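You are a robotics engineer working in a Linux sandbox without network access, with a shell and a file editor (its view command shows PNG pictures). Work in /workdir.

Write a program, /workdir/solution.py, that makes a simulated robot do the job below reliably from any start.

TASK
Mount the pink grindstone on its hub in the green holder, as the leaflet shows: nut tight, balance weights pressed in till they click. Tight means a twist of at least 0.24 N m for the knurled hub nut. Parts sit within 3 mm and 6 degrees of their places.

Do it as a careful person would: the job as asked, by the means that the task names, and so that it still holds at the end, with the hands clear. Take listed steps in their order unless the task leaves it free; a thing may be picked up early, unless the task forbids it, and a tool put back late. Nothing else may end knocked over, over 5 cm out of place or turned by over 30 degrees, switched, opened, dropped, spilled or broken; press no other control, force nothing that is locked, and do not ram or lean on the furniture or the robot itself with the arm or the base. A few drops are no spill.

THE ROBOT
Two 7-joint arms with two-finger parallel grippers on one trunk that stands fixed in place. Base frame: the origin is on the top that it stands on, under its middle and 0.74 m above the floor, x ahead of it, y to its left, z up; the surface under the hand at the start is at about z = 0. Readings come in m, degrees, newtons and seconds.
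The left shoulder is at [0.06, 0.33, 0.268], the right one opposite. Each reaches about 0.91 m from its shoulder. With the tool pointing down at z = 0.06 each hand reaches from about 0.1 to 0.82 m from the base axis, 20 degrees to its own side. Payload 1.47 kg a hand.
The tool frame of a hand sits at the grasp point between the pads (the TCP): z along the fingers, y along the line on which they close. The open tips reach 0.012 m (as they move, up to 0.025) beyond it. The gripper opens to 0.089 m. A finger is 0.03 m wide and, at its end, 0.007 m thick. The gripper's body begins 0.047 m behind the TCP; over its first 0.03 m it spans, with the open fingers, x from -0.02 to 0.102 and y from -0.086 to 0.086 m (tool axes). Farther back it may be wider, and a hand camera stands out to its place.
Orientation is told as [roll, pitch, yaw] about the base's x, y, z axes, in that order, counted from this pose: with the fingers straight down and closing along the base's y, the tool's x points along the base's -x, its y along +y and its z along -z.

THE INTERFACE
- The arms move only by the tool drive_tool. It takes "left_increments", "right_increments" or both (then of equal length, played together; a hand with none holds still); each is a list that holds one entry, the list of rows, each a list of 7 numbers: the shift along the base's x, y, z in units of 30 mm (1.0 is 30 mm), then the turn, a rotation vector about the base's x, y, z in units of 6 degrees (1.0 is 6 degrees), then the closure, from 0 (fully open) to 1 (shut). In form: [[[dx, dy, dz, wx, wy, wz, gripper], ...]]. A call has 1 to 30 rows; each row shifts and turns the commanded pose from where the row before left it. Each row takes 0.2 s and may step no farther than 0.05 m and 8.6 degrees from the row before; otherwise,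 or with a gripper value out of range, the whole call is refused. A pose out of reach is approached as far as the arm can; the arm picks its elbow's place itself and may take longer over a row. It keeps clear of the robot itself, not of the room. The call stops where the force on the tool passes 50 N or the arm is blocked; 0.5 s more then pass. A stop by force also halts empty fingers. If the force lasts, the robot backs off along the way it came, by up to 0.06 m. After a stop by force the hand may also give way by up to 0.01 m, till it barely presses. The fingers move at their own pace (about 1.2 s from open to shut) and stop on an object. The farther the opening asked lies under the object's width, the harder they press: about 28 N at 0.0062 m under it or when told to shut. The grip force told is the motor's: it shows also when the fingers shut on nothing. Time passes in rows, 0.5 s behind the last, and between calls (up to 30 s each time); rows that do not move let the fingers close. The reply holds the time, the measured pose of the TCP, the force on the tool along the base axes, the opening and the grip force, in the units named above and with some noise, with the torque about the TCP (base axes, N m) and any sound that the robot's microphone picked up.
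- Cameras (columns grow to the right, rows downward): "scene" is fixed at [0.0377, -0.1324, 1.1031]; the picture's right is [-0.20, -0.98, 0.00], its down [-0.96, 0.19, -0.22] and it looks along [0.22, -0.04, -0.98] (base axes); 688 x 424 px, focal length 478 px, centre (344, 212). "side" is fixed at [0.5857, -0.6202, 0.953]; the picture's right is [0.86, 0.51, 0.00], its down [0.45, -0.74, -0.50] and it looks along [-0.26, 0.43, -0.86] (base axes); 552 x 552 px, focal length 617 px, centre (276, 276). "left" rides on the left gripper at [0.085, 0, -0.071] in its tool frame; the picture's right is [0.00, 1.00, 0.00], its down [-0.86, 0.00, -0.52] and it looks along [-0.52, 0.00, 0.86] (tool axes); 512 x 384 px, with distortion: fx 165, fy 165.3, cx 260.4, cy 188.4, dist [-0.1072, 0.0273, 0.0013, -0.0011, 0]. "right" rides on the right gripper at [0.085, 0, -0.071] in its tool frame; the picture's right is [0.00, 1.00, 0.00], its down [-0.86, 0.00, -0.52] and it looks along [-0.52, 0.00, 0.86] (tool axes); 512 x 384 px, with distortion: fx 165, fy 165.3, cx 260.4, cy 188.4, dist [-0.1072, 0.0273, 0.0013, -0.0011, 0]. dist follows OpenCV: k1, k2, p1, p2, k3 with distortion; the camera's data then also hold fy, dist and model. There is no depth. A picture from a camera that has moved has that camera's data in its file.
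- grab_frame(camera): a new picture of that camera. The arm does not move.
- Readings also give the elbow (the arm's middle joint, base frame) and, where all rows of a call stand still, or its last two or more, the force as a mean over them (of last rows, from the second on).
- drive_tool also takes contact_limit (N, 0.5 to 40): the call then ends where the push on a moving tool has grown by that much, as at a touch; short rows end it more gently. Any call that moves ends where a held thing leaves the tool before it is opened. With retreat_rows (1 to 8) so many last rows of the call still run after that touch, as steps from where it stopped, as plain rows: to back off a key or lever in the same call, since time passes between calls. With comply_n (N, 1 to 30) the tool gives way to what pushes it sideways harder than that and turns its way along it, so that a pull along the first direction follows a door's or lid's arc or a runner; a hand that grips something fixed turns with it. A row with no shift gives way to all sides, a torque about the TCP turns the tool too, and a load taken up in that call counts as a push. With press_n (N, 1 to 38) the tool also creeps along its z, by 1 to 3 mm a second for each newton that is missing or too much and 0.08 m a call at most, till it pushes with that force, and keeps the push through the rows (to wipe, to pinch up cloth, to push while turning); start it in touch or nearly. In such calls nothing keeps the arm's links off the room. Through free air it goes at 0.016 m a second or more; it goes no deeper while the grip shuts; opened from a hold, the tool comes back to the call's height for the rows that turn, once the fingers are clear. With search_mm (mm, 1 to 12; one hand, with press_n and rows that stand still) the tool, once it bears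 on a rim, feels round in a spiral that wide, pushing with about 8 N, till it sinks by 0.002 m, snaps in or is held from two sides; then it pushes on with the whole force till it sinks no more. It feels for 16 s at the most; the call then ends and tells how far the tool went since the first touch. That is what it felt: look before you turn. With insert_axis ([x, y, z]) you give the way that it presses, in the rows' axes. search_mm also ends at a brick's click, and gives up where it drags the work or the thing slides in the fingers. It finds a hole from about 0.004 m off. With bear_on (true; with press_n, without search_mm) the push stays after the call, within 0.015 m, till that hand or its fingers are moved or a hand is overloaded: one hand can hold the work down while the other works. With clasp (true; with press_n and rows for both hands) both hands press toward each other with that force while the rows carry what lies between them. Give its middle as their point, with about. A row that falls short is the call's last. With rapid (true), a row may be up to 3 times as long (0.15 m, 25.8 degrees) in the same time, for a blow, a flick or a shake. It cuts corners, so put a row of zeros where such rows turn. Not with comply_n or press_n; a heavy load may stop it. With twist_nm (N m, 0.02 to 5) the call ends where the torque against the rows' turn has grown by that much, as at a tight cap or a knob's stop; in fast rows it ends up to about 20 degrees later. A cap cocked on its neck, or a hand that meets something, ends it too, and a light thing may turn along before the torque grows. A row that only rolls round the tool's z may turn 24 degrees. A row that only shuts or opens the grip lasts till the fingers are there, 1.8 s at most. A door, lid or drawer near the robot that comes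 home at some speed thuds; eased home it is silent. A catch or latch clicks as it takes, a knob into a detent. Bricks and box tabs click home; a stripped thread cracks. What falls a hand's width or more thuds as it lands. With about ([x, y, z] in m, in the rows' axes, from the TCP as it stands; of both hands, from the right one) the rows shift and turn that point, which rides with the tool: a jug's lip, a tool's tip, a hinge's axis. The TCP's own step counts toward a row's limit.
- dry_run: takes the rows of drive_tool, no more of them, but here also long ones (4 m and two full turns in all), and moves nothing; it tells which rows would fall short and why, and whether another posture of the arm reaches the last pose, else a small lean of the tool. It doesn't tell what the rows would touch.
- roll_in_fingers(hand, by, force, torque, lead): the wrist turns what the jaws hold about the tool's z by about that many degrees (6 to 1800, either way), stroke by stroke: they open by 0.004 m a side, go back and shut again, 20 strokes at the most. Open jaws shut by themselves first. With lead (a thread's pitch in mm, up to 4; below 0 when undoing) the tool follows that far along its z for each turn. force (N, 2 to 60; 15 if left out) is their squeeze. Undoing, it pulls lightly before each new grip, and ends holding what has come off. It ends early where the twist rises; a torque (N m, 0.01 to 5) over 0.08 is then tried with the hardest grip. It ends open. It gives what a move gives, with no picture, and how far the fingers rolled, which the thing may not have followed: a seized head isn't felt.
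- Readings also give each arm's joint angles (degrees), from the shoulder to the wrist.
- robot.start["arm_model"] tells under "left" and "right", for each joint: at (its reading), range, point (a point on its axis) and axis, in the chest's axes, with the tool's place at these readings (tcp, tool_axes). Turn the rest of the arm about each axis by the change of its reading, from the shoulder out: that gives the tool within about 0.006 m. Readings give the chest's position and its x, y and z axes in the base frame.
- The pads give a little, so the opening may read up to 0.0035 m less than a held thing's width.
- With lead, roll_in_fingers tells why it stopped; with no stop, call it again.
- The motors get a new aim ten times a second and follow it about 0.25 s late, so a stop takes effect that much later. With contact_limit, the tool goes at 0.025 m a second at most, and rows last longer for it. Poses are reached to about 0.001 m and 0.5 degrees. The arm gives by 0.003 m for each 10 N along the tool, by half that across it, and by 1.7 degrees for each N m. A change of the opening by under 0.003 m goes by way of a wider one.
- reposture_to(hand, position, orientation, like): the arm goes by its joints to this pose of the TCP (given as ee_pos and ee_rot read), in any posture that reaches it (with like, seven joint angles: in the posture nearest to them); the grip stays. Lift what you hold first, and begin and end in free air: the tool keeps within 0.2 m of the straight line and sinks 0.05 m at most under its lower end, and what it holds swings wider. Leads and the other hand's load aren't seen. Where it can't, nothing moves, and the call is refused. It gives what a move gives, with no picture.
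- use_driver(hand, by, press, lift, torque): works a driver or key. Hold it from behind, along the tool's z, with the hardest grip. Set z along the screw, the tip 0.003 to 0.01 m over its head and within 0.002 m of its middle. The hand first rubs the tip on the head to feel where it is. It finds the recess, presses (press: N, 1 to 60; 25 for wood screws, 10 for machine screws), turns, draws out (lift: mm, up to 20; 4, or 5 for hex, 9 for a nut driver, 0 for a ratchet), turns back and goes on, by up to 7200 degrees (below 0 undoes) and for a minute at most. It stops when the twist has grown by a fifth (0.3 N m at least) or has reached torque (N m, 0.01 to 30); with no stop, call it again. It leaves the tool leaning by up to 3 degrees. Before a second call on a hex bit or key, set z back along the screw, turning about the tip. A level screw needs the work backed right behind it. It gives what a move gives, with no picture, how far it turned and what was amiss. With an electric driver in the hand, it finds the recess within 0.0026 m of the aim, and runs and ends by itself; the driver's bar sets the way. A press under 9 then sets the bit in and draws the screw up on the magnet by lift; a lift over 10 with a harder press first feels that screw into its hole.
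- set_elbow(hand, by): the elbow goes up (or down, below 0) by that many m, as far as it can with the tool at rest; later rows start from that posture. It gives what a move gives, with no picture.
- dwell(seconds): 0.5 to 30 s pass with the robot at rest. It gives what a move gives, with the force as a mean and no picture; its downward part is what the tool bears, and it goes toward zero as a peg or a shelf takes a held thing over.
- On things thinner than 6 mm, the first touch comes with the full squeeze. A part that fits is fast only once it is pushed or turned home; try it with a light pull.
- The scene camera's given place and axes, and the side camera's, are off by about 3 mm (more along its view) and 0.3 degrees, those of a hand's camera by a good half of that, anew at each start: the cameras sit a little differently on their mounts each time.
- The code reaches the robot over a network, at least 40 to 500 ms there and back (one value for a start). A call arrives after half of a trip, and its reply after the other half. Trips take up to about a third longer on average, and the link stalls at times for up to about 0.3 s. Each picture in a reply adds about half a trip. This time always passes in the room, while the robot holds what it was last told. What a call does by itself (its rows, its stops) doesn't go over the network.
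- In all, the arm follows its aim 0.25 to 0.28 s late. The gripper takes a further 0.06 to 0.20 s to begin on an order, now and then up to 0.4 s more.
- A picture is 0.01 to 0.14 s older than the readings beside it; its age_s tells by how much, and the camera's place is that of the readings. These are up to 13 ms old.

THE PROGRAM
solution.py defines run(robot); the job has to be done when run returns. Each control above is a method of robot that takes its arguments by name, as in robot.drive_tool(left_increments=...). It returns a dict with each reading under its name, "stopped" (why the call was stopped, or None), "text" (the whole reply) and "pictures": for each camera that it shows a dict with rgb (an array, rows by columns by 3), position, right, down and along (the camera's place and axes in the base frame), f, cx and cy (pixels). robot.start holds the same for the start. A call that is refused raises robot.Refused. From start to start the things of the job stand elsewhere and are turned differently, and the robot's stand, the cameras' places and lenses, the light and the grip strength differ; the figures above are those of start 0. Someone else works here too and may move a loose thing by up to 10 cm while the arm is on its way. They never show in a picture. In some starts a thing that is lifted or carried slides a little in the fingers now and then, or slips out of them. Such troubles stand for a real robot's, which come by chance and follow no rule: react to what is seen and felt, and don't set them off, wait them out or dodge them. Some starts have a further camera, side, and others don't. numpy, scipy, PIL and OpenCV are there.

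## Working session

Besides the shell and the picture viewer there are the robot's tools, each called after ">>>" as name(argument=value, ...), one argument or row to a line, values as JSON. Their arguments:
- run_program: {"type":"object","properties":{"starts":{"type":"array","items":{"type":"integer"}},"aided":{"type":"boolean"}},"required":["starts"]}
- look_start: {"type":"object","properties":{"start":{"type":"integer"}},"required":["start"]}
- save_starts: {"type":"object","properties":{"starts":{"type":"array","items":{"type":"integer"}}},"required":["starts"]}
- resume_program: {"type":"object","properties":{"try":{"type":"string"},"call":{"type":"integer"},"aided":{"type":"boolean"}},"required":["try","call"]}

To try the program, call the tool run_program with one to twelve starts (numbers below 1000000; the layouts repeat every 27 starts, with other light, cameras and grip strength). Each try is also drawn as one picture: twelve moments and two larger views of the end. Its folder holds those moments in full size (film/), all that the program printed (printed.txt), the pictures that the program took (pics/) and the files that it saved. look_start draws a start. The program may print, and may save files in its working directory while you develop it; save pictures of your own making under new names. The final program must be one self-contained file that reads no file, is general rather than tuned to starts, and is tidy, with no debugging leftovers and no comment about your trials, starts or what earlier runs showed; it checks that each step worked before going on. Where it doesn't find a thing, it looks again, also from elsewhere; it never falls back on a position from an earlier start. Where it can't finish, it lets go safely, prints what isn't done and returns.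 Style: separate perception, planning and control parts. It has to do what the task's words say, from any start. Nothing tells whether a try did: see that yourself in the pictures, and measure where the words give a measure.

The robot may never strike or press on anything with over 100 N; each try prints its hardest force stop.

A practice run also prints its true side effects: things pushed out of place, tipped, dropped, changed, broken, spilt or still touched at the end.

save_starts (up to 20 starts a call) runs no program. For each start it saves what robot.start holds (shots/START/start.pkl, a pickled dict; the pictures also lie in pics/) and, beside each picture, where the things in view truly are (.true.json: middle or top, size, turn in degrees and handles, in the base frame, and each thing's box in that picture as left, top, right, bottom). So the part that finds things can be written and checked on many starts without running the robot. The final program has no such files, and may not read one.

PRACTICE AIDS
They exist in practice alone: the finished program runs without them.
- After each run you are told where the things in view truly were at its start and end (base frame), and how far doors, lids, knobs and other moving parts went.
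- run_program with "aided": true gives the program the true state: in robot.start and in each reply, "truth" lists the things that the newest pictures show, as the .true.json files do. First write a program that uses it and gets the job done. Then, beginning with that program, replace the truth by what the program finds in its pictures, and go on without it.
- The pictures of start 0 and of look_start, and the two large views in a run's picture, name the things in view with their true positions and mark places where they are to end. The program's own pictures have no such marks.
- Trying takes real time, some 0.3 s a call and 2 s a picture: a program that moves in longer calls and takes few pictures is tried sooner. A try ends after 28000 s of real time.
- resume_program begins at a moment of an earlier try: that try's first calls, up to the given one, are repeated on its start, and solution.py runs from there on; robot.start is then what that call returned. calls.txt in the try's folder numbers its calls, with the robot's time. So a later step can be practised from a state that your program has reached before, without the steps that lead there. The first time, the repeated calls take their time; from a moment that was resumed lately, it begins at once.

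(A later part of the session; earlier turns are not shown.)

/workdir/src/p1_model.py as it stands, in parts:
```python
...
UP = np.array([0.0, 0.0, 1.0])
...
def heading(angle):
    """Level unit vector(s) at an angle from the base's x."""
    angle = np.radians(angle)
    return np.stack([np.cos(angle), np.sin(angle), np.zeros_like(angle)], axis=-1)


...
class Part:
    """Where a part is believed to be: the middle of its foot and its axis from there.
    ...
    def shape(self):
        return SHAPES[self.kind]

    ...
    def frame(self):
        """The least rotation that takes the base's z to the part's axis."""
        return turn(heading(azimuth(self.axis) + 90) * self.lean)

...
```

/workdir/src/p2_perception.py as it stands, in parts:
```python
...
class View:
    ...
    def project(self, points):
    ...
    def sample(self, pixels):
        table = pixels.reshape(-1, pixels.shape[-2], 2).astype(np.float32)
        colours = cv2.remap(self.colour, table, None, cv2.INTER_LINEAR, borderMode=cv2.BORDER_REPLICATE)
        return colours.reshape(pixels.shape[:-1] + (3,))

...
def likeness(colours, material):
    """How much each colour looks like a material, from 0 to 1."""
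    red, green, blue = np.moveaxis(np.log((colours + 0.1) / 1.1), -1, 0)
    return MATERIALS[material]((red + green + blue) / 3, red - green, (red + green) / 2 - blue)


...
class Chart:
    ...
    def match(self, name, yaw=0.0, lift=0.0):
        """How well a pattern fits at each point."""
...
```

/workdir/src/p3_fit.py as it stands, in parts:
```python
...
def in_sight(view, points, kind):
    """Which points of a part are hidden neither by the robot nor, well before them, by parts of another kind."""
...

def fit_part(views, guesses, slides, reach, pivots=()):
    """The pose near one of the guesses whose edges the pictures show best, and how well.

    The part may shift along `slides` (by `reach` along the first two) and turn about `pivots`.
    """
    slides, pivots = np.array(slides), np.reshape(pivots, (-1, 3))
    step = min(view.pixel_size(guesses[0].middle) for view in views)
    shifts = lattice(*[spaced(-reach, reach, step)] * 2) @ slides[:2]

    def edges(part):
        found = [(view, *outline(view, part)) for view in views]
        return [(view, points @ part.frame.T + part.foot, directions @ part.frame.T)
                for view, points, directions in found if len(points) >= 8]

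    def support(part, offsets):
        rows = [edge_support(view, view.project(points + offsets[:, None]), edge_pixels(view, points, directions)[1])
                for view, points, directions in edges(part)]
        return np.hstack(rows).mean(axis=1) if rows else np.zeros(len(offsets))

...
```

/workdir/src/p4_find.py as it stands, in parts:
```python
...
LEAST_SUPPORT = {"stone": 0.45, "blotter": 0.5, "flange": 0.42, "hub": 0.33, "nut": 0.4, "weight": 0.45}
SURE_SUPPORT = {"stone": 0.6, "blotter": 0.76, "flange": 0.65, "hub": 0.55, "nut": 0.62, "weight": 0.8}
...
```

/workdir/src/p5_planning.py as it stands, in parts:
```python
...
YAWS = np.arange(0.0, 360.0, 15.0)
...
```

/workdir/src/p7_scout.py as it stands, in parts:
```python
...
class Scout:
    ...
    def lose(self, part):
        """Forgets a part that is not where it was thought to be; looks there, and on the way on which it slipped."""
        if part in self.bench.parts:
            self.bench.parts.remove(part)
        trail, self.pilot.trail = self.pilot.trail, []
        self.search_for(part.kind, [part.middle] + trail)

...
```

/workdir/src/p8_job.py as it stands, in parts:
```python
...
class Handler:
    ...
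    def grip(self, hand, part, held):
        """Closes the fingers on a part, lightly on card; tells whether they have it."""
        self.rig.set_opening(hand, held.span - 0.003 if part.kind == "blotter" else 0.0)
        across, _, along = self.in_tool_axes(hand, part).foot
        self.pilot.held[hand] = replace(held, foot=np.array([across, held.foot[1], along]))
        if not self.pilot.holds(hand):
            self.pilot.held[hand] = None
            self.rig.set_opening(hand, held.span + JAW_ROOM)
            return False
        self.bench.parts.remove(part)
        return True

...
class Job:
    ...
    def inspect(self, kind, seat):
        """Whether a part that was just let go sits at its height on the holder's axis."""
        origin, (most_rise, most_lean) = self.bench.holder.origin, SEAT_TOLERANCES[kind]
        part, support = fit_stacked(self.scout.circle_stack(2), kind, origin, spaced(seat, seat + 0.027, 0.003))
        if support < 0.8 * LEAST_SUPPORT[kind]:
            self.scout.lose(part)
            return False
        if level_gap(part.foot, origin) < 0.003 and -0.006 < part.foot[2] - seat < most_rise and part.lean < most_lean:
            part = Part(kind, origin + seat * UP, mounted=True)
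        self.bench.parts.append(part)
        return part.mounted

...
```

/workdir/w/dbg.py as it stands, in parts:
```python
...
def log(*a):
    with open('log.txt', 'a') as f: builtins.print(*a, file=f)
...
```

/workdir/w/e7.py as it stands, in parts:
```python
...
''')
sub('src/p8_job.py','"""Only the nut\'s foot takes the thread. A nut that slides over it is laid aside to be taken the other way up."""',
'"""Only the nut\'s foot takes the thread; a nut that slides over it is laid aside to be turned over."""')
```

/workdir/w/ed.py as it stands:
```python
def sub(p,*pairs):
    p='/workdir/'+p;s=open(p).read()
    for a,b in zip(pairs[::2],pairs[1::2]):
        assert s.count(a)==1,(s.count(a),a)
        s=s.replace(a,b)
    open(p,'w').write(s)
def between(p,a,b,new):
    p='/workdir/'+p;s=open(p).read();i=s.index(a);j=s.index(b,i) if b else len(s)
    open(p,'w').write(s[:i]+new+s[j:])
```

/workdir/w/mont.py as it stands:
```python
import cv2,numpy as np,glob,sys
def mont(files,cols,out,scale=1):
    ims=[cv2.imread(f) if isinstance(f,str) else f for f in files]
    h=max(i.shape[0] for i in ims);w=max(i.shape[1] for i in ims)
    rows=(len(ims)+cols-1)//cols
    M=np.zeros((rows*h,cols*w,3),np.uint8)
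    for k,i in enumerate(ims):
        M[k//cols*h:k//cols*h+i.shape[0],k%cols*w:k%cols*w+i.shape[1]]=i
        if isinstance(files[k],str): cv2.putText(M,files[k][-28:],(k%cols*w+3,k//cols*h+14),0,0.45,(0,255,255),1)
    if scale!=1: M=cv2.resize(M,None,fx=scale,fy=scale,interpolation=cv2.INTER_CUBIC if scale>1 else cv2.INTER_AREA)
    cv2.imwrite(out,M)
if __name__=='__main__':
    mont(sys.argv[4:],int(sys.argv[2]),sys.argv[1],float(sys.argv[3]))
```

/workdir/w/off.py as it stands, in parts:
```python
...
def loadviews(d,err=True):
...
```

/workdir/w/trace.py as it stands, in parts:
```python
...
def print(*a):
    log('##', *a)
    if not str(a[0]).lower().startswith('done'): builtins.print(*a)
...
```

```bash
cd /workdir; grep -n "STOP" runs/024_start60/log.txt | grep -v -E "force on the tool grew|sank|twist at|torque grew" | cut -c1-330
```

```text
92:    124.8 drive l contact_limit=5 [330.  -75.5  99.2] [0.3, -0.3, 15.2] F [-1.0, 0.7, -1.8] Mz -0.03 w 0.0249 27.8  STOP stopped in row 5 (left hand): the force on the tool changed by as much as was asked; the commanded pose now lies on the row's line, as far along as the tool got
153:    204.1 drive r contact_limit=5 [330.3 -74.7  79.7] [0.0, 0.1, 0.1] F [-0.3, -0.2, -0.1] Mz -0.02 w 0.0342 0.0  STOP stopped in row 6 (right hand): the force on the tool changed by as much as was asked; the commanded pose now lies on the row's line, as far along as the tool go
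327:    418.8 drive r contact_limit=5 [330.3 -74.7  92.9] [0.1, -0.1, -135.0] F [-0.8, 0.2, 1.5] Mz 0.0 w 0.0564 3.7  STOP stopped in row 9 (right hand): the force on the tool changed by as much as was asked; the commanded pose now lies on the row's line, as far along as the tool go
354:    449.4 drive l contact_limit=5 [381.6  51.5  27.6] [-0.3, -0.2, -105.1] F [-0.2, -0.1, 1.6] Mz 0.02 w 0.0725 0.4  STOP stopped in row 7 (left hand): the force on the tool changed by as much as was asked; the commanded pose now lies on the row's line, as far along as the tool got
368:    468.6 drive r contact_limit=5 [381.4  51.9  27.2] [-0.5, 0.0, -105.2] F [-0.7, -0.3, 0.9] Mz 0.0 w 0.072 0.3  STOP stopped in row 7 (right hand): the force on the tool changed by as much as was asked; the commanded pose now lies on the row's line, as far along as the tool go
381:    482.2 drive r contact_limit=5 [382.1  53.2  27. ] [-0.3, 0.3, -134.7] F [-0.4, 0.0, 1.3] Mz 0.05 w 0.072 0.2  STOP stopped in row 7 (right hand): the force on the tool changed by as much as was asked; the commanded pose now lies on the row's line, as far along as the tool go
395:    499.1 drive l contact_limit=5 [381.5  51.7  27.3] [-0.2, 0.1, -134.8] F [-0.3, 0.2, 1.8] Mz 0.0 w 0.0722 0.5  STOP stopped in row 7 (left hand): the force on the tool changed by as much as was asked; the commanded pose now lies on the row's line, as far along as the tool got
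408:    515.5 drive l contact_limit=5 [381.5  50.8  27.6] [0.3, -0.1, 45.0] F [0.3, 0.3, 2.2] Mz -0.01 w 0.0725 0.6  STOP stopped in row 7 (left hand): the force on the tool changed by as much as was asked; the commanded pose now lies on the row's line, as far along as the tool got
425:    538.5 drive r  [382.4  59.2  40.2] [0.1, -14.5, -75.2] F [-0.4, -0.5, 2.8] Mz 0.02 w 0.0214 1.4  STOP stopped in row 1 (right hand): the force on the tool passed its limit at 50 N (the readings are from after the stop); the commanded pose is now the measured one
508:    604.9 drive l contact_limit=5 [400.6  54.8  27.5] [-0.3, 0.0, -119.8] F [-0.8, 0.3, 1.4] Mz 0.0 w 0.0725 0.8  STOP stopped in row 7 (left hand): the force on the tool changed by as much as was asked; the commanded pose now lies on the row's line, as far along as the tool got
529:    623.8 drive r contact_limit=5 [401.7  55.1  27.8] [-0.4, -0.3, -120.3] F [0.3, -0.1, 2.0] Mz 0.01 w 0.0719 0.1  STOP stopped in row 7 (right hand): the force on the tool changed by as much as was asked; the commanded pose now lies on the row's line, as far along as the tool go
548:    637.4 drive r contact_limit=5 [401.4  55.7  27.3] [-0.6, 0.1, -90.2] F [-0.3, -1.3, 1.4] Mz 0.01 w 0.0719 0.9  STOP stopped in row 7 (right hand): the force on the tool changed by as much as was asked; the commanded pose now lies on the row's line, as far along as the tool go
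569:    654.9 drive l contact_limit=5 [400.7  56.7  27.7] [0.1, -0.1, -90.2] F [-0.1, -0.1, 1.3] Mz 0.01 w 0.0725 0.1  STOP stopped in row 6 (left hand): the force on the tool changed by as much as was asked; the commanded pose now lies on the row's line, as far along as the tool got
594:    677.3 drive r contact_limit=5 [402.2  56.2  25.6] [-0.5, 0.4, -150.3] F [-0.1, 0.4, 0.8] Mz 0.0 w 0.072 0.3  STOP stopped in row 3 (right hand): the force on the tool changed by as much as was asked; the commanded pose now lies on the row's line, as far along as the tool go
650:    719.4 drive l contact_limit=5 [401.7  65.8  27.7] [-0.2, 0.0, -120.1] F [0.0, 0.5, 1.4] Mz 0.03 w 0.0724 0.8  STOP stopped in row 6 (left hand): the force on the tool changed by as much as was asked; the commanded pose now lies on the row's line, as far along as the tool got
669:    732.8 drive l contact_limit=5 [401.5  66.1  27.3] [-0.2, 0.1, -90.1] F [-0.7, 0.4, 1.4] Mz -0.03 w 0.0726 0.5  STOP stopped in row 7 (left hand): the force on the tool changed by as much as was asked; the commanded pose now lies on the row's line, as far along as the tool got
688:    747.0 drive l contact_limit=5 [401.8  66.4  25.6] [-0.1, 0.0, -149.9] F [-1.0, 0.2, 2.6] Mz -0.01 w 0.0726 0.7  STOP stopped in row 7 (left hand): the force on the tool changed by as much as was asked; the commanded pose now lies on the row's line, as far along as the tool got
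694:    756.4 drive l  [402.4  65.5  60.3] [0.6, 0.1, -149.8] F [2.4, -1.0, 1.8] Mz -0.03 w 0.0 22.9  STOP stopped in row 4 (left hand): the held thing left the tool; the commanded pose is now the measured one
773:    815.4 drive l contact_limit=6 [329.9 -75.6  98.3] [0.1, 0.1, -134.8] F [-1.6, -0.2, -0.3] Mz -0.02 w 0.0571 28.1  STOP stopped in row 10 (left hand): the force on the tool changed by as much as was asked; the commanded pose now lies on the row's line, as far along as the tool go
904:    914.4 drive l contact_limit=5 [327.7 -74.1 135. ] [0.2, 15.3, 164.8] F [0.0, 0.1, -0.5] Mz 0.02 w 0.0292 28.3  STOP stopped in row 5 (left hand): the force on the tool changed by as much as was asked; the commanded pose now lies on the row's line, as far along as the tool got
1112:   1221.8 drive r contact_limit=10 [348.  -47.9 121.5] [-0.2, -0.2, -123.2] F [-0.9, -0.2, 0.6] Mz -0.07 w 0.0119 27.9  STOP stopped in row 7 (right hand): the force on the tool changed by as much as was asked; the commanded pose now lies on the row's line, as far along as the tool go
1144:   1255.9 drive r contact_limit=10 [347.2 -47.  120.5] [-0.1, 0.0, -123.2] F [0.1, -0.1, 0.5] Mz 0.04 w 0.0113 28.0  STOP stopped in row 8 (right hand): the force on the tool changed by as much as was asked; the commanded pose now lies on the row's line, as far along as the tool go
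```

```bash
cd /workdir; for s in 55 60; do tail -14 runs/024_start$s/log.txt | grep -v '~' | cut -c1-160; done; sed -n 125,140p src/p3_fit.py; cat > w/c26.py <<'EOF'
import re,glob,collections,numpy as np
D=collections.defaultdict(list)
for f in glob.glob('/workdir/runs/0[12][0-9]_*/log.txt'):
    if int(f.split('/')[3][:3])<18: continue
    for l in open(f):
        m=re.match(r'\s+FIT (\w+) (\w+) .* s([\d.]+) ERR \[(.*?)\]',l)
        if m:
            e=np.abs(np.array(m[4].split(),float)).max();D[m[1],m[2],e<5 if e<5 or e>40 else None].append(float(m[3]))
for k in sorted(D,key=str):
    if k[2] is not None and k[0] in('inspect','inspect_nut','confirm','fit_fallen','inspect_weight'): print(*k,len(D[k]),np.sort(D[k])[:6] if k[2] else np.sort(D[k])[-6:],np.median(D[k]))
EOF
python3 w/c26.py
```

```text
    self.f = self.fun_wrapped(xp_copy(self.x))
    return np.atleast_1d(self.fun(x))
    return self.f(x, *self.args, **self.kwargs)
  File "solution.py", line 663, in misses
    return np.concatenate(rows + [0.3 * trial * targets[0][2].max()])
IndexError: list index out of range

    self.f = self.fun_wrapped(xp_copy(self.x))
    return np.atleast_1d(self.fun(x))
    return self.f(x, *self.args, **self.kwargs)
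  File "solution.py", line 663, in misses
    return np.concatenate(rows + [0.3 * trial * targets[0][2].max()])
IndexError: list index out of range

        return np.hstack(rows).mean(axis=1) if rows else np.zeros(len(offsets))

    scores = np.array([support(guess, shifts) for guess in guesses])
    if not scores.any():
        return guesses[0], 0.0
    guess, shift = np.unravel_index(scores.argmax(), scores.shape)
    start = guesses[guess].moved(np.eye(3), shifts[shift])
    shown = edges(start)

    def motion(parameters):
        rotation = turn(parameters[len(slides):] @ pivots)
        return rotation, start.middle - rotation @ start.middle + parameters[:len(slides)] @ slides

    def model(parameters):
        rotation, offset = motion(parameters)
        return [(view, points @ rotation.T + offset, directions @ rotation.T) for view, points, directions in shown]
confirm blotter False 10 [0.49 0.5  0.51 0.51 0.54 0.58] 0.495
confirm blotter True 225 [0.68 0.7  0.72 0.75 0.76 0.79] 0.86
confirm flange False 66 [0.83 0.83 0.83 0.83 0.84 0.84] 0.5
confirm flange True 174 [0.42 0.42 0.47 0.47 0.47 0.47] 0.69
confirm hub False 10 [0.07 0.07 0.08 0.08 0.1  0.1 ] 0.07
confirm hub True 162 [0.37 0.39 0.4  0.4  0.4  0.4 ] 0.52
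confirm nut False 10 [0.07 0.07 0.18 0.3  0.3  0.31] 0.07
confirm nut True 174 [0.35 0.35 0.35 0.38 0.38 0.4 ] 0.59
confirm stone False 2 [0.11 0.11] 0.11
confirm stone True 147 [0.66 0.67 0.67 0.67 0.67 0.67] 0.7
confirm weight False 10 [0.08 0.08 0.11 0.11 0.18 0.18] 0.08
confirm weight True 324 [0.54 0.56 0.56 0.59 0.59 0.6 ] 0.79
fit_fallen blotter False 6 [0.33 0.33 0.33 0.37 0.38 0.38] 0.35
fit_fallen blotter True 167 [0.84 0.86 0.86 0.86 0.86 0.86] 0.88
fit_fallen flange False 108 [0.52 0.52 0.54 0.54 0.55 0.56] 0.34
fit_fallen flange True 3 [0.49 0.57 0.59] 0.57
fit_fallen hub False 264 [0.4  0.4  0.41 0.43 0.54 0.55] 0.19
fit_fallen hub True 13 [0.31 0.35 0.39 0.4  0.45 0.46] 0.47
fit_fallen nut False 402 [0.54 0.54 0.55 0.55 0.6  0.6 ] 0.2
fit_fallen nut True 20 [0.29 0.3  0.31 0.31 0.33 0.33] 0.355
fit_fallen stone False 14 [0.16 0.18 0.18 0.2  0.21 0.23] 0.15
fit_fallen stone True 83 [0.61 0.62 0.63 0.63 0.64 0.64] 0.68
fit_fallen weight False 115 [0.42 0.42 0.45 0.46 0.46 0.47] 0.33
fit_fallen weight True 26 [0.56 0.61 0.63 0.65 0.66 0.66] 0.69
inspect blotter False 11 [0.66 0.67 0.68 0.7  0.71 0.71] 0.66
inspect blotter True 114 [0.   0.   0.   0.73 0.75 0.78] 0.83
inspect flange False 2 [0.79 0.79] 0.79
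inspect flange True 45 [0.73 0.74 0.75 0.75 0.75 0.76] 0.78
inspect hub False 7 [0.3  0.31 0.31 0.32 0.32 0.33] 0.31
inspect hub True 57 [0.46 0.56 0.58 0.58 0.59 0.59] 0.64
inspect nut False 1 [0.42] 0.42
inspect nut True 52 [0.62 0.62 0.62 0.62 0.64 0.64] 0.69
inspect stone True 54 [0.63 0.63 0.64 0.64 0.65 0.65] 0.67
inspect_nut nut True 46 [0.65 0.66 0.66 0.67 0.67 0.67] 0.71
inspect_weight weight False 11 [0.3  0.3  0.31 0.34 0.34 0.42] 0.3
inspect_weight weight True 113 [0.64 0.7  0.7  0.7  0.71 0.72] 0.78
```

```bash
cd /workdir; sed -n 140,150p src/p3_fit.py; grep -c "FIT inspect blotter.*s0.00" runs/0[12]*/log.txt | grep -v ":0"; python3 - <<'EOF'
import re,glob,collections,numpy as np
C=collections.Counter()
for f in glob.glob('/workdir/runs/0[12][0-9]_*/log.txt'):
    if int(f.split('/')[3][:3])<18: continue
    for l in open(f):
        m=re.match(r'\s+FIT confirm (flange|blotter) .* s([\d.]+) ERR \[(.*?)\]',l)
        if m and np.abs(np.array(m[3].split(),float)).max()>40 and float(m[2])>0.3: C[f.split('/')[3],m[1]]+=1
print(C)
EOF
cat > w/c27.py <<'EOF'
from off import *
import collections,re
def blue(views,part,mat='blue'):
    pts=(0.023*heading(YAWS)+part.shape.height*UP)@part.frame.T+part.foot
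    r=np.concatenate([likeness(v.sample(v.project(pts)),mat)[in_sight(v,pts,part.kind)] for v in views]);return r.mean() if len(r) else -1
D=collections.defaultdict(list)
for d in sorted(glob.glob('/workdir/runs/02[34]_*')+glob.glob('/workdir/runs/019_*')):
    V,E=loadviews(d);V={v.id:v for v in V};last=[]
    for l in open(d+'/log.txt'):
        if m:=re.match(r'   view (\d+) \w+ (\S*)',l):
            v=V[int(m[1])];last=last+[v] if last and last[-1].tag==v.tag and ('circle' in v.tag or 'search' in v.tag) else [v]
        elif m:=re.match(r'\s+FIT (inspect|confirm) (flange|blotter) \[(.*?)\] ax \[(.*?)\] s([\d.]+) ERR \[(.*?)\]',l):
            f=np.array(m[3].split(),float)/1000;a=np.radians(np.array(m[4].split(),float));e=np.abs(np.array(m[6].split(),float)).max()
            if float(m[5])>0.3: D[m[1],m[2],e<6].append(blue(last[-2:],Part(m[2],f,np.append(a,np.sqrt(1-a@a)))))
for k in sorted(D): print(*k,len(D[k]),np.sort(D[k])[:5],np.sort(D[k])[-5:])
EOF
cd w; OMP_NUM_THREADS=1 python3 c27.py
```

```text
        return [(view, points @ rotation.T + offset, directions @ rotation.T) for view, points, directions in shown]

    stages = ((seek_edges, 8.0), (seek_edges, 4.0)) * (start.kind == "stone") + FINE_STAGES
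    part = start.moved(*motion(settle(model, [0.003] * len(slides) + [8.0] * len(pivots), stages)))
    return part, float(support(part, np.zeros((1, 3)))[0])


def holder_edges(view, holder):
    """The plate's silhouette and the collar's upper edge, in the holder's axes."""
    eye = holder.to_local(view.origin)
    points, directions = [], []
runs/018_start21/log.txt:1
runs/018_start26/log.txt:1
runs/018_start4/log.txt:1
Counter({('024_start66', 'flange'): 54, ('024_start59', 'blotter'): 5, ('024_start60', 'blotter'): 5})
confirm blotter False 10 [0. 0. 0. 0. 0.] [0. 0. 0. 0. 0.]
confirm blotter True 119 [1. 1. 1. 1. 1.] [1. 1. 1. 1. 1.]
confirm flange False 54 [0.5   0.504 0.583 0.583 0.583] [1. 1. 1. 1. 1.]
confirm flange True 116 [0. 0. 0. 0. 0.] [0.319 0.328 0.329 0.333 0.333]
inspect blotter False 10 [0. 0. 0. 0. 0.] [0.    0.001 0.011 0.018 0.027]
inspect blotter True 56 [0.849 0.877 0.878 0.878 0.88 ] [1. 1. 1. 1. 1.]
inspect flange False 2 [1. 1.] [1. 1.]
inspect flange True 26 [0. 0. 0. 0. 0.] [0.    0.    0.    0.001 0.044]
```

```bash
cd /workdir/w; cat > e11.py <<'EOF'
from ed import *
sub('src/p3_fit.py','''def fit_part(views''','''def colour_fits(views, part):
    """A blotter has the outline of both flanges, but it alone is blue."""
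    if part.kind not in ("blotter", "flange"):
        return True
    points = (0.023 * heading(np.arange(0.0, 360.0, 15.0)) + part.shape.height * UP) @ part.frame.T + part.foot
    blue = np.concatenate([likeness(view.sample(view.project(points)), "blue")[in_sight(view, points, part.kind)]
                           for view in views])
    return len(blue) == 0 or (blue.mean() > 0.45) == (part.kind == "blotter")


def fit_part(views''','''    if not scores.any():
        return guesses[0], 0.0
''','','''    shown = edges(start)
''','''    shown = edges(start)
    if not shown or not scores.any():
        return guesses[0], 0.0
''','''    return part, float(support(part, np.zeros((1, 3)))[0])
''','''    return part, float(support(part, np.zeros((1, 3)))[0]) if colour_fits(views, part) else 0.0
''')
sub('src/p8_job.py','''        if support < 0.8 * LEAST_SUPPORT[kind]:
            self.scout.lose(part)''','''        if support < 0.8 * SURE_SUPPORT[kind]:
            self.scout.lose(part)''','''held.span - 0.003 if part.kind == "blotter" else 0.0)''','''held.span - (0.003 if part.kind == "blotter" else 0.009))''')
EOF
python3 e11.py; cd ..; w/build.sh w/dbg.py w/trace.py w/drop.py; python3 -c "import solution"
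```

```text
2485 solution.py
```

>>> run_program(
  starts=[55,58,59,60,64,66],
  aided=true,
)

```text
start 55: the program ran to its end; ended at 1026 s after 533 calls; force stops 0; side effects: none; picture: runs/025_start55/film.png
truly, at the start (base frame, m): wheel hub middle [0.203, 0.4, 0.035], turned -172.0 degrees; blue card blotter middle [0.176, 0.211, 0.021], turned -112.0 degrees; pink grindstone middle [0.233, -0.278, 0.038], turned -113.0 degrees; blue card blotter middle [0.14, 0.122, 0.021], turned -112.0 degrees; outer flange middle [0.304, 0.023, 0.006], turned 25.0 degrees; knurled hub nut middle [0.337, -0.124, 0.01], turned 72.0 degrees; brass balance weight middle [0.139, -0.068, 0.012], turned -166.0 degrees; brass balance weight middle [0.217, 0.049, 0.012], turned 154.0 degrees; brass balance weight middle [0.405, -0.086, 0.012], turned 151.0 degrees; leaflet middle [0.539, -0.077, 0.133], turned -86.0 degrees; wheel rest middle [0.233, -0.278, 0.019], turned -113.0 degrees; blotter board middle [0.158, 0.167, 0.013], turned -112.0 degrees; weight block middle [0.155, -0.31, 0.007], turned -90.0 degrees; black crate middle [0.57, -0.485, 0.052], turned -87.0 degrees
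truly, at the end (base frame, m): wheel hub middle [0.23, -0.075, 0.066], turned -90.0 degrees; blue card blotter middle [0.23, -0.075, 0.056], turned -174.0 degrees; pink grindstone middle [0.23, -0.075, 0.065], turned -103.0 degrees; blue card blotter middle [0.23, -0.074, 0.073], turned -126.0 degrees; outer flange middle [0.229, -0.075, 0.08], turned 24.0 degrees; knurled hub nut middle [0.23, -0.075, 0.095], turned 58.0 degrees; brass balance weight middle [0.238, -0.095, 0.091], turned -51.0 degrees; brass balance weight middle [0.242, -0.057, 0.091], turned 117.0 degrees; brass balance weight middle [0.208, -0.072, 0.091], turned 145.0 degrees; wheel rest middle [0.232, -0.278, 0.019], turned -112.0 degrees; weight block middle [0.155, -0.31, 0.007], turned -90.0 degrees; black crate middle [0.57, -0.485, 0.052], turned -87.0 degrees; blotter board middle [0.158, 0.167, 0.013], turned -112.0 degrees
DROP hub 0.48 [0.35 0.23 0.21]
Setback: the hub slipped out of the left hand.
Setback: the hub slipped out of the right hand.
DROP blotter 0.09 [0.15 0.11 0.14]
Setback: the blotter slipped out of the right hand.

start 58: the program ran to its end; ended at 992 s after 536 calls; force stops 0; side effects: none; picture: runs/025_start58/film.png
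truly, at the start (base frame, m): wheel hub middle [0.247, 0.367, 0.035], turned 60.0 degrees; blue card blotter middle [0.408, 0.318, 0.021], turned -87.0 degrees; pink grindstone middle [0.335, -0.221, 0.038], turned -74.0 degrees; blue card blotter middle [0.413, 0.222, 0.021], turned -87.0 degrees; outer flange middle [0.183, 0.08, 0.006], turned 33.0 degrees; knurled hub nut middle [0.315, 0.043, 0.01], turned -157.0 degrees; brass balance weight middle [0.2, -0.411, 0.012], turned 138.0 degrees; brass balance weight middle [0.405, -0.37, 0.012], turned 67.0 degrees; brass balance weight middle [0.105, -0.225, 0.012], turned -14.0 degrees; leaflet middle [0.631, -0.075, 0.133], turned -98.0 degrees; wheel rest middle [0.335, -0.221, 0.019], turned -74.0 degrees; weight block middle [0.255, -0.31, 0.007], turned -90.0 degrees; blotter board middle [0.41, 0.27, 0.013], turned -87.0 degrees
truly, at the end (base frame, m): wheel hub middle [0.33, -0.075, 0.066], turned -2.0 degrees; blue card blotter middle [0.33, -0.075, 0.073], turned -129.0 degrees; pink grindstone middle [0.33, -0.075, 0.065], turned -75.0 degrees; blue card blotter middle [0.33, -0.075, 0.056], turned -164.0 degrees; outer flange middle [0.33, -0.075, 0.08], turned -13.0 degrees; knurled hub nut middle [0.33, -0.075, 0.095], turned 0.0 degrees; brass balance weight middle [0.351, -0.069, 0.091], turned -176.0 degrees; brass balance weight middle [0.314, -0.06, 0.091], turned 173.0 degrees; brass balance weight middle [0.325, -0.097, 0.091], turned -133.0 degrees; weight block middle [0.255, -0.31, 0.007], turned -90.0 degrees; blotter board middle [0.41, 0.27, 0.013], turned -87.0 degrees; wheel rest middle [0.335, -0.221, 0.019], turned -74.0 degrees
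DROP flange 0.39 [0.25 0.03 0.15]
Setback: the flange slipped out of the right hand.
DROP nut 0.36 [0.32 0.02 0.16]
Setback: the nut slipped out of the right hand.
Setback: the nut slid over the thread.
Setback: the nut first had to be moved to where there is more room.
Setback: the nut first had to be moved to where there is more room.

start 59: the program ran to its end; ended at 1231 s after 599 calls; force stops 0; side effects: none; picture: runs/025_start59/film.png
truly, at the start (base frame, m): wheel hub middle [0.256, -0.047, 0.035], turned -19.0 degrees; blue card blotter middle [0.171, 0.128, 0.021], turned -73.0 degrees; pink grindstone middle [0.563, -0.324, 0.038], turned -17.0 degrees; blue card blotter middle [0.198, 0.036, 0.021], turned -73.0 degrees; outer flange middle [0.122, -0.032, 0.006], turned -5.0 degrees; knurled hub nut middle [0.19, -0.123, 0.01], turned 6.0 degrees; brass balance weight middle [0.494, -0.129, 0.012], turned -71.0 degrees; brass balance weight middle [0.343, -0.047, 0.012], turned -32.0 degrees; brass balance weight middle [0.412, -0.073, 0.012], turned 11.0 degrees; leaflet middle [0.587, 0.044, 0.133], turned -47.0 degrees; weight block middle [0.47, -0.393, 0.007], turned -45.0 degrees; wheel rest middle [0.563, -0.324, 0.019], turned -17.0 degrees; blotter board middle [0.185, 0.082, 0.013], turned -73.0 degrees
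truly, at the end (base frame, m): wheel hub middle [0.357, -0.173, 0.066], turned -47.0 degrees; blue card blotter middle [0.357, -0.174, 0.073], turned -152.0 degrees; pink grindstone middle [0.357, -0.173, 0.065], turned -29.0 degrees; blue card blotter middle [0.357, -0.173, 0.056], turned -93.0 degrees; outer flange middle [0.357, -0.173, 0.08], turned 42.0 degrees; knurled hub nut middle [0.357, -0.173, 0.095], turned -28.0 degrees; brass balance weight middle [0.335, -0.178, 0.091], turned 75.0 degrees; brass balance weight middle [0.363, -0.153, 0.091], turned -50.0 degrees; brass balance weight middle [0.371, -0.19, 0.091], turned -98.0 degrees; weight block middle [0.47, -0.393, 0.007], turned -45.0 degrees; wheel rest middle [0.563, -0.324, 0.019], turned -17.0 degrees; blotter board middle [0.185, 0.082, 0.013], turned -73.0 degrees
DROP hub 0.05 [ 0.26 -0.05  0.18]
Setback: the hub slipped out of the left hand.
DROP blotter 0.22 [0.24 0.07 0.14]
Setback: the blotter slipped out of the right hand.
Setback: the blotter slipped out of the right hand.

start 60: the program ran to its end; ended at 1030 s after 486 calls; force stops 0; side effects: none; picture: runs/025_start60/film.png
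truly, at the start (base frame, m): wheel hub middle [0.443, -0.076, 0.035], turned 82.0 degrees; blue card blotter middle [0.289, 0.267, 0.021], turned -123.0 degrees; pink grindstone middle [0.406, -0.228, 0.038], turned -92.0 degrees; blue card blotter middle [0.237, 0.187, 0.021], turned -123.0 degrees; outer flange middle [0.381, 0.051, 0.006], turned 39.0 degrees; knurled hub nut middle [0.221, -0.203, 0.01], turned 10.0 degrees; brass balance weight middle [0.153, -0.167, 0.012], turned 49.0 degrees; brass balance weight middle [0.304, -0.345, 0.012], turned -87.0 degrees; brass balance weight middle [0.191, -0.088, 0.012], turned 72.0 degrees; leaflet middle [0.64, -0.025, 0.133], turned -92.0 degrees; wheel rest middle [0.406, -0.228, 0.019], turned -92.0 degrees; weight block middle [0.255, -0.31, 0.007], turned -90.0 degrees; blotter board middle [0.263, 0.227, 0.013], turned -123.0 degrees
truly, at the end (base frame, m): wheel hub middle [0.33, -0.075, 0.066], turned 91.0 degrees; blue card blotter middle [0.33, -0.075, 0.056], turned -177.0 degrees; pink grindstone middle [0.33, -0.075, 0.065], turned -80.0 degrees; blue card blotter middle [0.33, -0.075, 0.073], turned -121.0 degrees; outer flange middle [0.33, -0.075, 0.08], turned 10.0 degrees; knurled hub nut middle [0.33, -0.075, 0.095], turned -20.0 degrees; brass balance weight middle [0.333, -0.097, 0.091], turned -16.0 degrees; brass balance weight middle [0.347, -0.062, 0.091], turned -47.0 degrees; brass balance weight middle [0.309, -0.068, 0.091], turned 37.0 degrees; blotter board middle [0.263, 0.227, 0.013], turned -123.0 degrees; weight block middle [0.255, -0.31, 0.007], turned -90.0 degrees; wheel rest middle [0.406, -0.228, 0.019], turned -92.0 degrees
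DROP hub 0.62 [ 0.37 -0.08  0.18]
Setback: the hub slipped out of the left hand.
DROP blotter 0.22 [0.32 0.2  0.16]
Setback: the blotter slipped out of the right hand.
Setback: the blotter slipped out of the right hand.

start 64: the program ran to its end; ended at 837 s after 474 calls; force stops 0; side effects: none; picture: runs/025_start64/film.png
truly, at the start (base frame, m): wheel hub middle [0.203, 0.226, 0.035], turned -147.0 degrees; blue card blotter middle [0.433, 0.235, 0.021], turned -104.0 degrees; pink grindstone middle [0.369, -0.309, 0.038], turned -99.0 degrees; blue card blotter middle [0.41, 0.142, 0.021], turned -104.0 degrees; outer flange middle [0.279, 0.067, 0.006], turned -123.0 degrees; knurled hub nut middle [0.13, -0.104, 0.01], turned -11.0 degrees; brass balance weight middle [0.21, -0.262, 0.012], turned 159.0 degrees; brass balance weight middle [0.32, -0.198, 0.012], turned -134.0 degrees; brass balance weight middle [0.179, -0.137, 0.012], turned -69.0 degrees; leaflet middle [0.634, -0.068, 0.133], turned -94.0 degrees; blotter board middle [0.422, 0.189, 0.013], turned -104.0 degrees; wheel rest middle [0.369, -0.309, 0.019], turned -99.0 degrees; weight block middle [0.255, -0.31, 0.007], turned -90.0 degrees
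truly, at the end (base frame, m): wheel hub middle [0.33, -0.075, 0.066], turned 178.0 degrees; blue card blotter middle [0.33, -0.075, 0.073], turned -130.0 degrees; pink grindstone middle [0.33, -0.075, 0.065], turned -94.0 degrees; blue card blotter middle [0.33, -0.075, 0.056], turned -166.0 degrees; outer flange middle [0.33, -0.075, 0.08], turned -154.0 degrees; knurled hub nut middle [0.33, -0.075, 0.095], turned 16.0 degrees; brass balance weight middle [0.32, -0.056, 0.091], turned 170.0 degrees; brass balance weight middle [0.317, -0.093, 0.091], turned -167.0 degrees; brass balance weight middle [0.352, -0.077, 0.091], turned 31.0 degrees; weight block middle [0.255, -0.31, 0.007], turned -90.0 degrees; wheel rest middle [0.37, -0.309, 0.019], turned -99.0 degrees; blotter board middle [0.422, 0.189, 0.013], turned -104.0 degrees
DROP blotter 0.14 [0.43 0.2  0.15]
Setback: the blotter slipped out of the right hand.
DROP weight 0.35 [ 0.25 -0.12  0.16]
Setback: the weight slipped out of the left hand.
Setback: the weight first had to be moved to where there is more room.

start 66: the program ran to its end; ended at 1144 s after 573 calls; force stops 0; side effects: none; picture: runs/025_start66/film.png
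truly, at the start (base frame, m): wheel hub middle [0.067, -0.199, 0.035], turned 93.0 degrees; blue card blotter middle [0.183, 0.001, 0.021], turned -29.0 degrees; pink grindstone middle [0.487, -0.297, 0.038], turned -61.0 degrees; blue card blotter middle [0.267, -0.046, 0.021], turned -29.0 degrees; outer flange middle [0.118, -0.091, 0.006], turned -81.0 degrees; knurled hub nut middle [0.288, -0.336, 0.01], turned -94.0 degrees; brass balance weight middle [0.452, -0.068, 0.012], turned -43.0 degrees; brass balance weight middle [0.483, -0.103, 0.012], turned -165.0 degrees; brass balance weight middle [0.435, -0.519, 0.012], turned 161.0 degrees; leaflet middle [0.518, 0.079, 0.133], turned -41.0 degrees; wheel rest middle [0.487, -0.297, 0.019], turned -61.0 degrees; weight block middle [0.47, -0.392, 0.007], turned -45.0 degrees; blotter board middle [0.225, -0.022, 0.013], turned -29.0 degrees
truly, at the end (base frame, m): wheel hub middle [0.357, -0.173, 0.066], turned 133.0 degrees; blue card blotter middle [0.357, -0.174, 0.073], turned -63.0 degrees; pink grindstone middle [0.357, -0.174, 0.065], turned -70.0 degrees; blue card blotter middle [0.357, -0.173, 0.056], turned -31.0 degrees; outer flange middle [0.358, -0.173, 0.08], turned -51.0 degrees; knurled hub nut middle [0.357, -0.173, 0.095], turned -80.0 degrees; brass balance weight middle [0.341, -0.187, 0.091], turned 98.0 degrees; brass balance weight middle [0.378, -0.181, 0.091], turned 172.0 degrees; brass balance weight middle [0.354, -0.152, 0.091], turned -117.0 degrees; weight block middle [0.47, -0.392, 0.007], turned -45.0 degrees
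DROP hub 0.68 [ 0.28 -0.13  0.19]
Setback: the hub slipped out of the right hand.
Setback: the hub is no longer where it was seen.
Setback: the hub is no longer where it was seen.
DROP flange 0.09 [ 0.13 -0.1   0.15]
Setback: the flange slipped out of the left hand.
Setback: the flange is no longer where it was seen.
```

```bash
cd /workdir; python3 w/sm.py 025 | sed 's/ slipped out of the / SLIP /g; s/is no longer where it was seen/MOVED/g' | cut -c1-520; echo; awk '/DROP blotter/{f=1} f' runs/025_start59/log.txt | sed -n '/>> grasp/,/Setback/p' | grep -v -E '^   view|dwell|cpu' | sed -E 's/ +/ /g' | cut -c1-170 | head -34
```

```text
55 hu:l-15 {DROP hub 0.48 [0.35 0.23 0.21]} (thud) {the hub SLIP left hand.} search_near search_near search_near !inspect hu:r0 (thud) {the hub SLIP right hand.} search_near !inspect hu:r-15 !inspect hu:l-23 | bl:r0 {DROP blotter 0.09 [0.15 0.11 0.14]} (thud) {the blotter SLIP right hand.} search_near !inspect bl:r15 | st:-0.009 | bl:r0 | fl:r-15 | nu:l15 | | we:r0 (snap) | we:l0 (snap) | we:l0 srch (snap) |
58 hu:l-15 | bl:r0 | st:-0.009 | bl:l0 | fl:r0 {DROP flange 0.39 [0.25 0.03 0.15]} (thud) {the flange SLIP right hand.} search_near !inspect fl:r-15 | nu:r15 {DROP nut 0.36 [0.32 0.02 0.16]} (thud) {the nut SLIP right hand.} search_near !inspect nu:r-15 {the nut slid over the thread.} set_aside nu:l60 {the nut first had to be moved to where there is more room.} set_aside nu:l-30 REF REF REF REF feel_way {the nut first had to be moved to where there is more room.} nu:r-0 | | we:r0 (snap) | we:r-15 (snap) | we:l-28 (
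59 hu:l0 {DROP hub 0.05 [ 0.26 -0.05  0.18]} (thud) {the hub SLIP left hand.} search_near !inspect hu:l0 | bl:r0 {DROP blotter 0.22 [0.24 0.07 0.14]} (thud) {the blotter SLIP right hand.} search_near search_near !inspect bl:r0 !grasp bl:r0 !grasp bl:l0 !grasp bl:l0 !grasp bl:r0 !inspect press | st:-0.009 | bl:r0 {the blotter SLIP right hand.} search_near bl:r0 !grasp bl:r0 !grasp bl:l0 !grasp bl:l0 !grasp bl:l30 !grasp bl:r30 | fl:l-15 srch | nu:l0 | | we:l0 (snap) | we:l0 (snap) | we:l0 (snap) |
60 hu:l0 {DROP hub 0.62 [ 0.37 -0.08  0.18]} {the hub SLIP left hand.} search_near !inspect hu:l0 | bl:r0 {DROP blotter 0.22 [0.32 0.2  0.16]} (thud) {the blotter SLIP right hand.} search_near search_near !inspect bl:r0 !grasp bl:r0 (thud) {the blotter SLIP right hand.} search_near !inspect bl:r2 !inspect press | st:-0.009 | bl:r0 | fl:l0 | nu:l-15 | | we:l0 slid2 (snap) | we:r0 (snap) | we:l-15 (snap) |
64 hu:r15 | bl:r0 {DROP blotter 0.14 [0.43 0.2  0.15]} (thud) {the blotter SLIP right hand.} search_near search_near !inspect bl:r0 | st:-0.009 | bl:r-6 | fl:l0 | nu:l0 | | we:l0 {DROP weight 0.35 [ 0.25 -0.12  0.16]} (thud) {the weight SLIP left hand.} search_near !inspect_weight we:l0 (snap) | we:l15 (snap) | set_aside we:r0 {the weight first had to be moved to where there is more ro} we:l45 (snap) |
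66 hu:r-30 {DROP hub 0.68 [ 0.28 -0.13  0.19]} (thud) {the hub SLIP right hand.} search_near search_near !inspect set_aside hu:l-30 slid4 search_near {the hub MOVED.} set_aside hu:r13 REF hu:r45 search_near {the hub MOVED.} set_aside hu:r-41 slid5 hu:l49 REF feel_way feel_way | bl:l0 | st:-0.005 | bl:r0 | fl:l0 {DROP flange 0.09 [ 0.13 -0.1   0.15]} (thud) {the flange SLIP left hand.} search_near search_near !inspect fl:l0 search_near {the flange MOVED.} fl:l0 | nu:l15 | | we:r0 (snap) | we:l0 (snap) | we:l0 (snap)

>> grasp [blotter [256. 59.3 0. ] ax [0. 0.]; right [256. 59. 145.] yaw 15 pitch 0 c1.2; blotter [-0. 0. 21.5] ax [0. 0.]]
 FIT confirm blotter [256. 58.9 0. ] ax [0. 0.] s0.78 ERR [ 0. -0.1 0. ] tilt 0 yaw -83.0
 299.7 drive r [257.1 58.7 40.8] [0.0, -0.1, 15.0] F [-0.1, 0.3, -0.3] Mz -0.02 w 0.0719 0.1 
 FIT confirm blotter [255.8 59.2 0. ] ax [0. 0.] s0.71 ERR [-0.2 0.2 0. ] tilt 0 yaw -83.0
 303.6 drive r contact_limit=5 [254.3 60.3 19.9] [0.0, -0.1, 15.0] F [-0.4, 0.2, -0.5] Mz 0.01 w 0.0719 0.1 
 305.1 drive r contact_limit=5 [256.8 59.2 22.5] [0.0, 0.3, 14.9] F [0.3, 0.0, -0.3] Mz -0.01 w 0.0719 0.0 
 306.5 drive r contact_limit=5 [255. 58.5 22.3] [0.0, 0.3, 14.9] F [-0.9, 0.8, -0.1] Mz 0.03 w 0.0719 0.0 
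 307.9 drive r [255.1 59. 23.3] [-0.1, 0.3, 14.9] F [0.2, -1.4, 3.2] Mz -0.03 w 0.055 0.2 
 309.4 drive r [255.3 58.9 22. ] [0.3, 0.0, 14.9] F [-0.2, -0.3, 0.0] Mz -0.01 w 0.0722 0.1 
 312.1 drive r [255.2 59.8 143.1] [-0.4, -0.1, 15.4] F [-1.2, 0.5, -0.1] Mz 0.01 w 0.0722 0.1 
 FIT confirm blotter [255.8 59.3 0. ] ax [0. 0.] s0.71 ERR [-0.2 0.3 0. ] tilt 0 yaw -83.0
<< grasp False
 318.8 repos r [255.9 59.5 144.9] [0.0, 0.0, -165.0] F [0.3, -0.1, 0.2] Mz 0.02 w 0.0722 0.0 dq7 
>> grasp [blotter [255.8 59.3 0. ] ax [0. 0.]; right [256. 59. 145.] yaw -165 pitch 0 c1.2; blotter [-0. 0. 21.5] ax [0. 0.]]
 FIT confirm blotter [256.7 59.3 0. ] ax [0. 0.] s0.82 ERR [-0.3 0.3 0. ] tilt 0 yaw -83.0
 323.6 drive r [256.4 60. 40.2] [0.0, -0.1, -164.9] F [0.2, 0.2, 0.8] Mz 0.0 w 0.0722 0.0 
 FIT confirm blotter [257.1 59.4 0. ] ax [0. 0.] s0.80 ERR [0.1 0.4 0. ] tilt 0 yaw -83.0
 327.4 drive r contact_limit=5 [256.8 58.2 20.9] [0.0, -0.1, -164.9] F [0.1, 0.4, -0.8] Mz -0.04 w 0.0722 0.0 
 328.8 drive r contact_limit=5 [258. 59.5 21.9] [0.0, -0.1, -165.4] F [0.4, 0.3, -0.2] Mz 0.0 w 0.0722 0.1 
 330.3 drive r contact_limit=5 [258.1 59.7 21.1] [0.0, -0.1, -164.9] F [0.5, 0.1, -0.2] Mz -0.03 w 0.0722 0.1 
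 331.9 drive r [258.2 59.5 23.3] [0.0, 0.1, -165.0] F [0.6, -1.8, 5.4] Mz 0.0 w 0.0539 2.2 
 333.7 drive r [258.2 59.6 23.5] [0.0, 0.0, -164.9] F [0.5, -0.4, -0.2] Mz 0.0 w 0.0722 0.1 
 336.4 drive r [255.1 57.9 141. ] [0.0, 0.0, -164.9] F [0.2, -0.3, -0.5] Mz -0.01 w 0.0722 0.1 
 FIT confirm blotter [257.2 59.4 0. ] ax [0. 0.] s0.80 ERR [0.2 0.4 0. ] tilt 0 yaw -83.0
<< grasp False
 340.4 drive l [250.4 329.7 387.6] [0.0, -0.1, -179.9] F [-0.3, -0.7, 0.3] Mz 0.01 w 0.0723 0.1 
 342.4 repos r [ 313.7 -237.6 308.5] [-0.2, 0.1, -160.2] F [0.0, 0.5, 0.1] Mz 0.05 w 0.0722 0.1 dq0 
 344.8 repos l [257.3 59.1 144.3] [-0.2, -0.2, -165.1] F [0.8, 0.8, 0.3] Mz 0.01 w 0.0723 0.0 dq2 
>> grasp [blotter [257.2 59.4 0. ] ax [0. 0.]; left [257. 59. 145.] yaw -165 pitch 0 c1.1; blotter [-0. 0. 21.5] ax [0. 0.]]
 FIT confirm blotter [257. 58.9 -0. ] ax [0. 0.] s0.84 ERR [ 0. -0.1 0. ] tilt 0 yaw -83.0
 349.4 drive l [257.1 61.4 40.9] [0.0, 0.1, -164.7] F [-0.1, -0.6, 0.4] Mz -0.01 w 0.0723 0.1 
 FIT confirm blotter [257.1 59.4 -0. ] ax [0. 0.] s0.82 ERR [0.1 0.4 0. ] tilt 0 yaw -83.0
 353.4 drive l contact_limit=5 [257. 57.3 21.3] [0.0, 0.1, -165.2] F [0.3, 0.5, -0.3] Mz -0.02 w 0.0723 0.1 
 354.9 drive l contact_limit=5 [257.1 59.4 21.3] [0.0, 0.1, -165.2] F [0.3, 0.0, 0.2] Mz 0.03 w 0.0723 0.0 
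```

```bash
cd /workdir; cat > w/c28.py <<'EOF'
import re,glob,sys
for f in sorted(glob.glob(f'/workdir/runs/{sys.argv[1]}_*/log.txt')):
    L=open(f).read().split('>> grasp ')[1:]
    for g in L:
        g,_,rest=g.partition('<< grasp ');m=re.match(r'\[blotter \[(.*?)\] ax \[(.*?)\]; (\w).*?yaw (\S+) pitch (\S+)',g)
        if not m or float(m[1].split()[2])>4: continue
        D=[re.search(r'\[(.*?)\] \[(.*?)\] F \[(.*?)\].* w (\S+) (\S+)',l) for l in g.split('\n') if ' drive ' in l]
        i=[k for k,d in enumerate(D) if float(d[4])<0.065]
        if i:
            a,b=D[i[0]-1],D[i[0]];print(f[14:25],m[3],m[4],m[5],'z',a[1].split()[2],b[1].split()[2],'rot',b[2],'F',b[3],'w',b[4],b[5],'next w',[d[4] for d in D[i[0]+1:i[0]+3]],rest[:5].strip())
EOF
python3 w/c28.py '0[12][0-9]'; grep -n "def tip_depth" -A22 src/p1_model.py; grep -n "blotter" runs/025_start59/calls.txt | head -3; awk '$0 ~ / 30[0-9]\.[0-9]/' runs/025_start59/calls.txt | cut -c1-100 | head
```

```text
024_start64 r 135 0 z 21.1 21.9 rot 0.0, -0.2, 134.6 F 0.4, -0.7, 1.8 w 0.0572 4.7 next w ['0.0572', '0.0568'] True
025_start59 r 15 0 z 22.3 23.3 rot -0.1, 0.3, 14.9 F 0.2, -1.4, 3.2 w 0.055 0.2 next w ['0.0722', '0.0722'] False
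025_start59 r -165 0 z 21.1 23.3 rot 0.0, 0.1, -165.0 F 0.6, -1.8, 5.4 w 0.0539 2.2 next w ['0.0722', '0.0722'] False
025_start59 l -165 0 z 21.3 23.4 rot 0.0, 0.1, -164.7 F -1.2, 0.8, 6.5 w 0.0539 2.4 next w ['0.0723', '0.0723'] False
025_start59 l 15 0 z 21. 24.9 rot 0.1, -0.1, 14.8 F 0.1, 0.2, 1.0 w 0.055 0.1 next w ['0.072', '0.072'] False
025_start59 r 15 0 z 21.2 22.1 rot 0.2, 0.1, 14.7 F 0.5, 0.4, 3.4 w 0.0561 2.5 next w ['0.0552', '0.0552'] 
025_start59 r 15 0 z 21.8 22.6 rot 0.0, -0.1, 15.3 F 0.4, 0.8, 0.8 w 0.0553 0.2 next w ['0.0721', '0.0721'] False
025_start59 r -165 0 z 22.4 22.6 rot 0.3, 0.0, -165.0 F -1.2, -0.8, 0.1 w 0.0555 0.5 next w ['0.0724', '0.0724'] False
025_start59 l -165 0 z 21.1 22.5 rot 0.1, 0.0, -165.0 F -1.7, 0.8, 3.6 w 0.0555 0.6 next w ['0.0724', '0.0724'] False
025_start59 l 15 0 z 21.6 23. rot -0.2, -0.1, 14.9 F 0.5, -0.4, 2.5 w 0.0548 0.8 next w ['0.0718', '0.0718'] False
025_start59 l 15 30 z 26.6 26.5 rot 0.2, 29.8, 15.0 F 0.2, -0.5, 0.4 w 0.0556 1.2 next w ['0.0726', '0.0726'] False
025_start59 r 15 30 z 25.9 26.4 rot 0.1, 30.0, 15.1 F 0.5, -0.3, 1.1 w 0.0558 1.1 next w ['0.0561', '0.0561'] True
025_start60 r -30 0 z 21.5 22.4 rot 0.1, 0.2, -30.3 F 0.3, 0.6, 1.8 w 0.0552 0.0 next w ['0.0724', '0.0724'] False
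025_start60 r 150 0 z 20.7 21.9 rot -0.1, 0.0, 149.4 F -0.6, -0.5, 2.4 w 0.0557 0.6 next w ['0.0557', '0.0557'] True
221:def tip_depth(opening):
222-    """How far the fingertips reach beyond the TCP."""
223-    return np.sqrt(0.055 ** 2 - (opening / 2 - 0.009) ** 2) - 0.03
224-
225-
226-def hand_boxes(narrow, wide):
227-    """Boxes (low and high corner, tool axes) that hold the hand at all openings in a range."""
228-    tip = tip_depth(np.clip(0.018, narrow, wide))
229-    inner, outer = narrow / 2, wide / 2
230-    finger = np.array([
231-        [[-FINGER_HALF, inner, tip - 0.011], [FINGER_HALF, outer + 0.007, tip]],
232-        [[-FINGER_HALF, inner, tip - 0.042], [FINGER_HALF, outer + 0.014, tip - 0.011]],
233-        [[-0.02, inner, tip - 0.068], [0.02, outer + 0.032, tip - 0.042]],
234-        [[-0.02, 0.02, -0.11], [0.02, 0.055 + 0.7 * outer, tip - 0.062]]])
235-    mirrored = np.sort(finger * [1, -1, 1], axis=1)
236-    body = np.array([
237-        [[-0.039, -0.054, -0.15], [0.039, 0.054, -0.052]],
238-        [[-0.06, -0.03, -0.125], [-0.03, 0.03, -0.08]],
239-        [[0.03, -0.022, -0.11], [0.113, 0.022, -0.062]],
240-        [[-0.046, -0.046, -0.25], [0.046, 0.046, -0.15]]])
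241-    return np.concatenate([finger, mirrored, body])
242-
243-
157 301.1 s dwell
158 301.4 s grab_frame
159 303.6 s drive_tool
160 305.1 s drive_tool
161 306.5 s drive_tool
162 307.9 s drive_tool
163 309.4 s drive_tool
```

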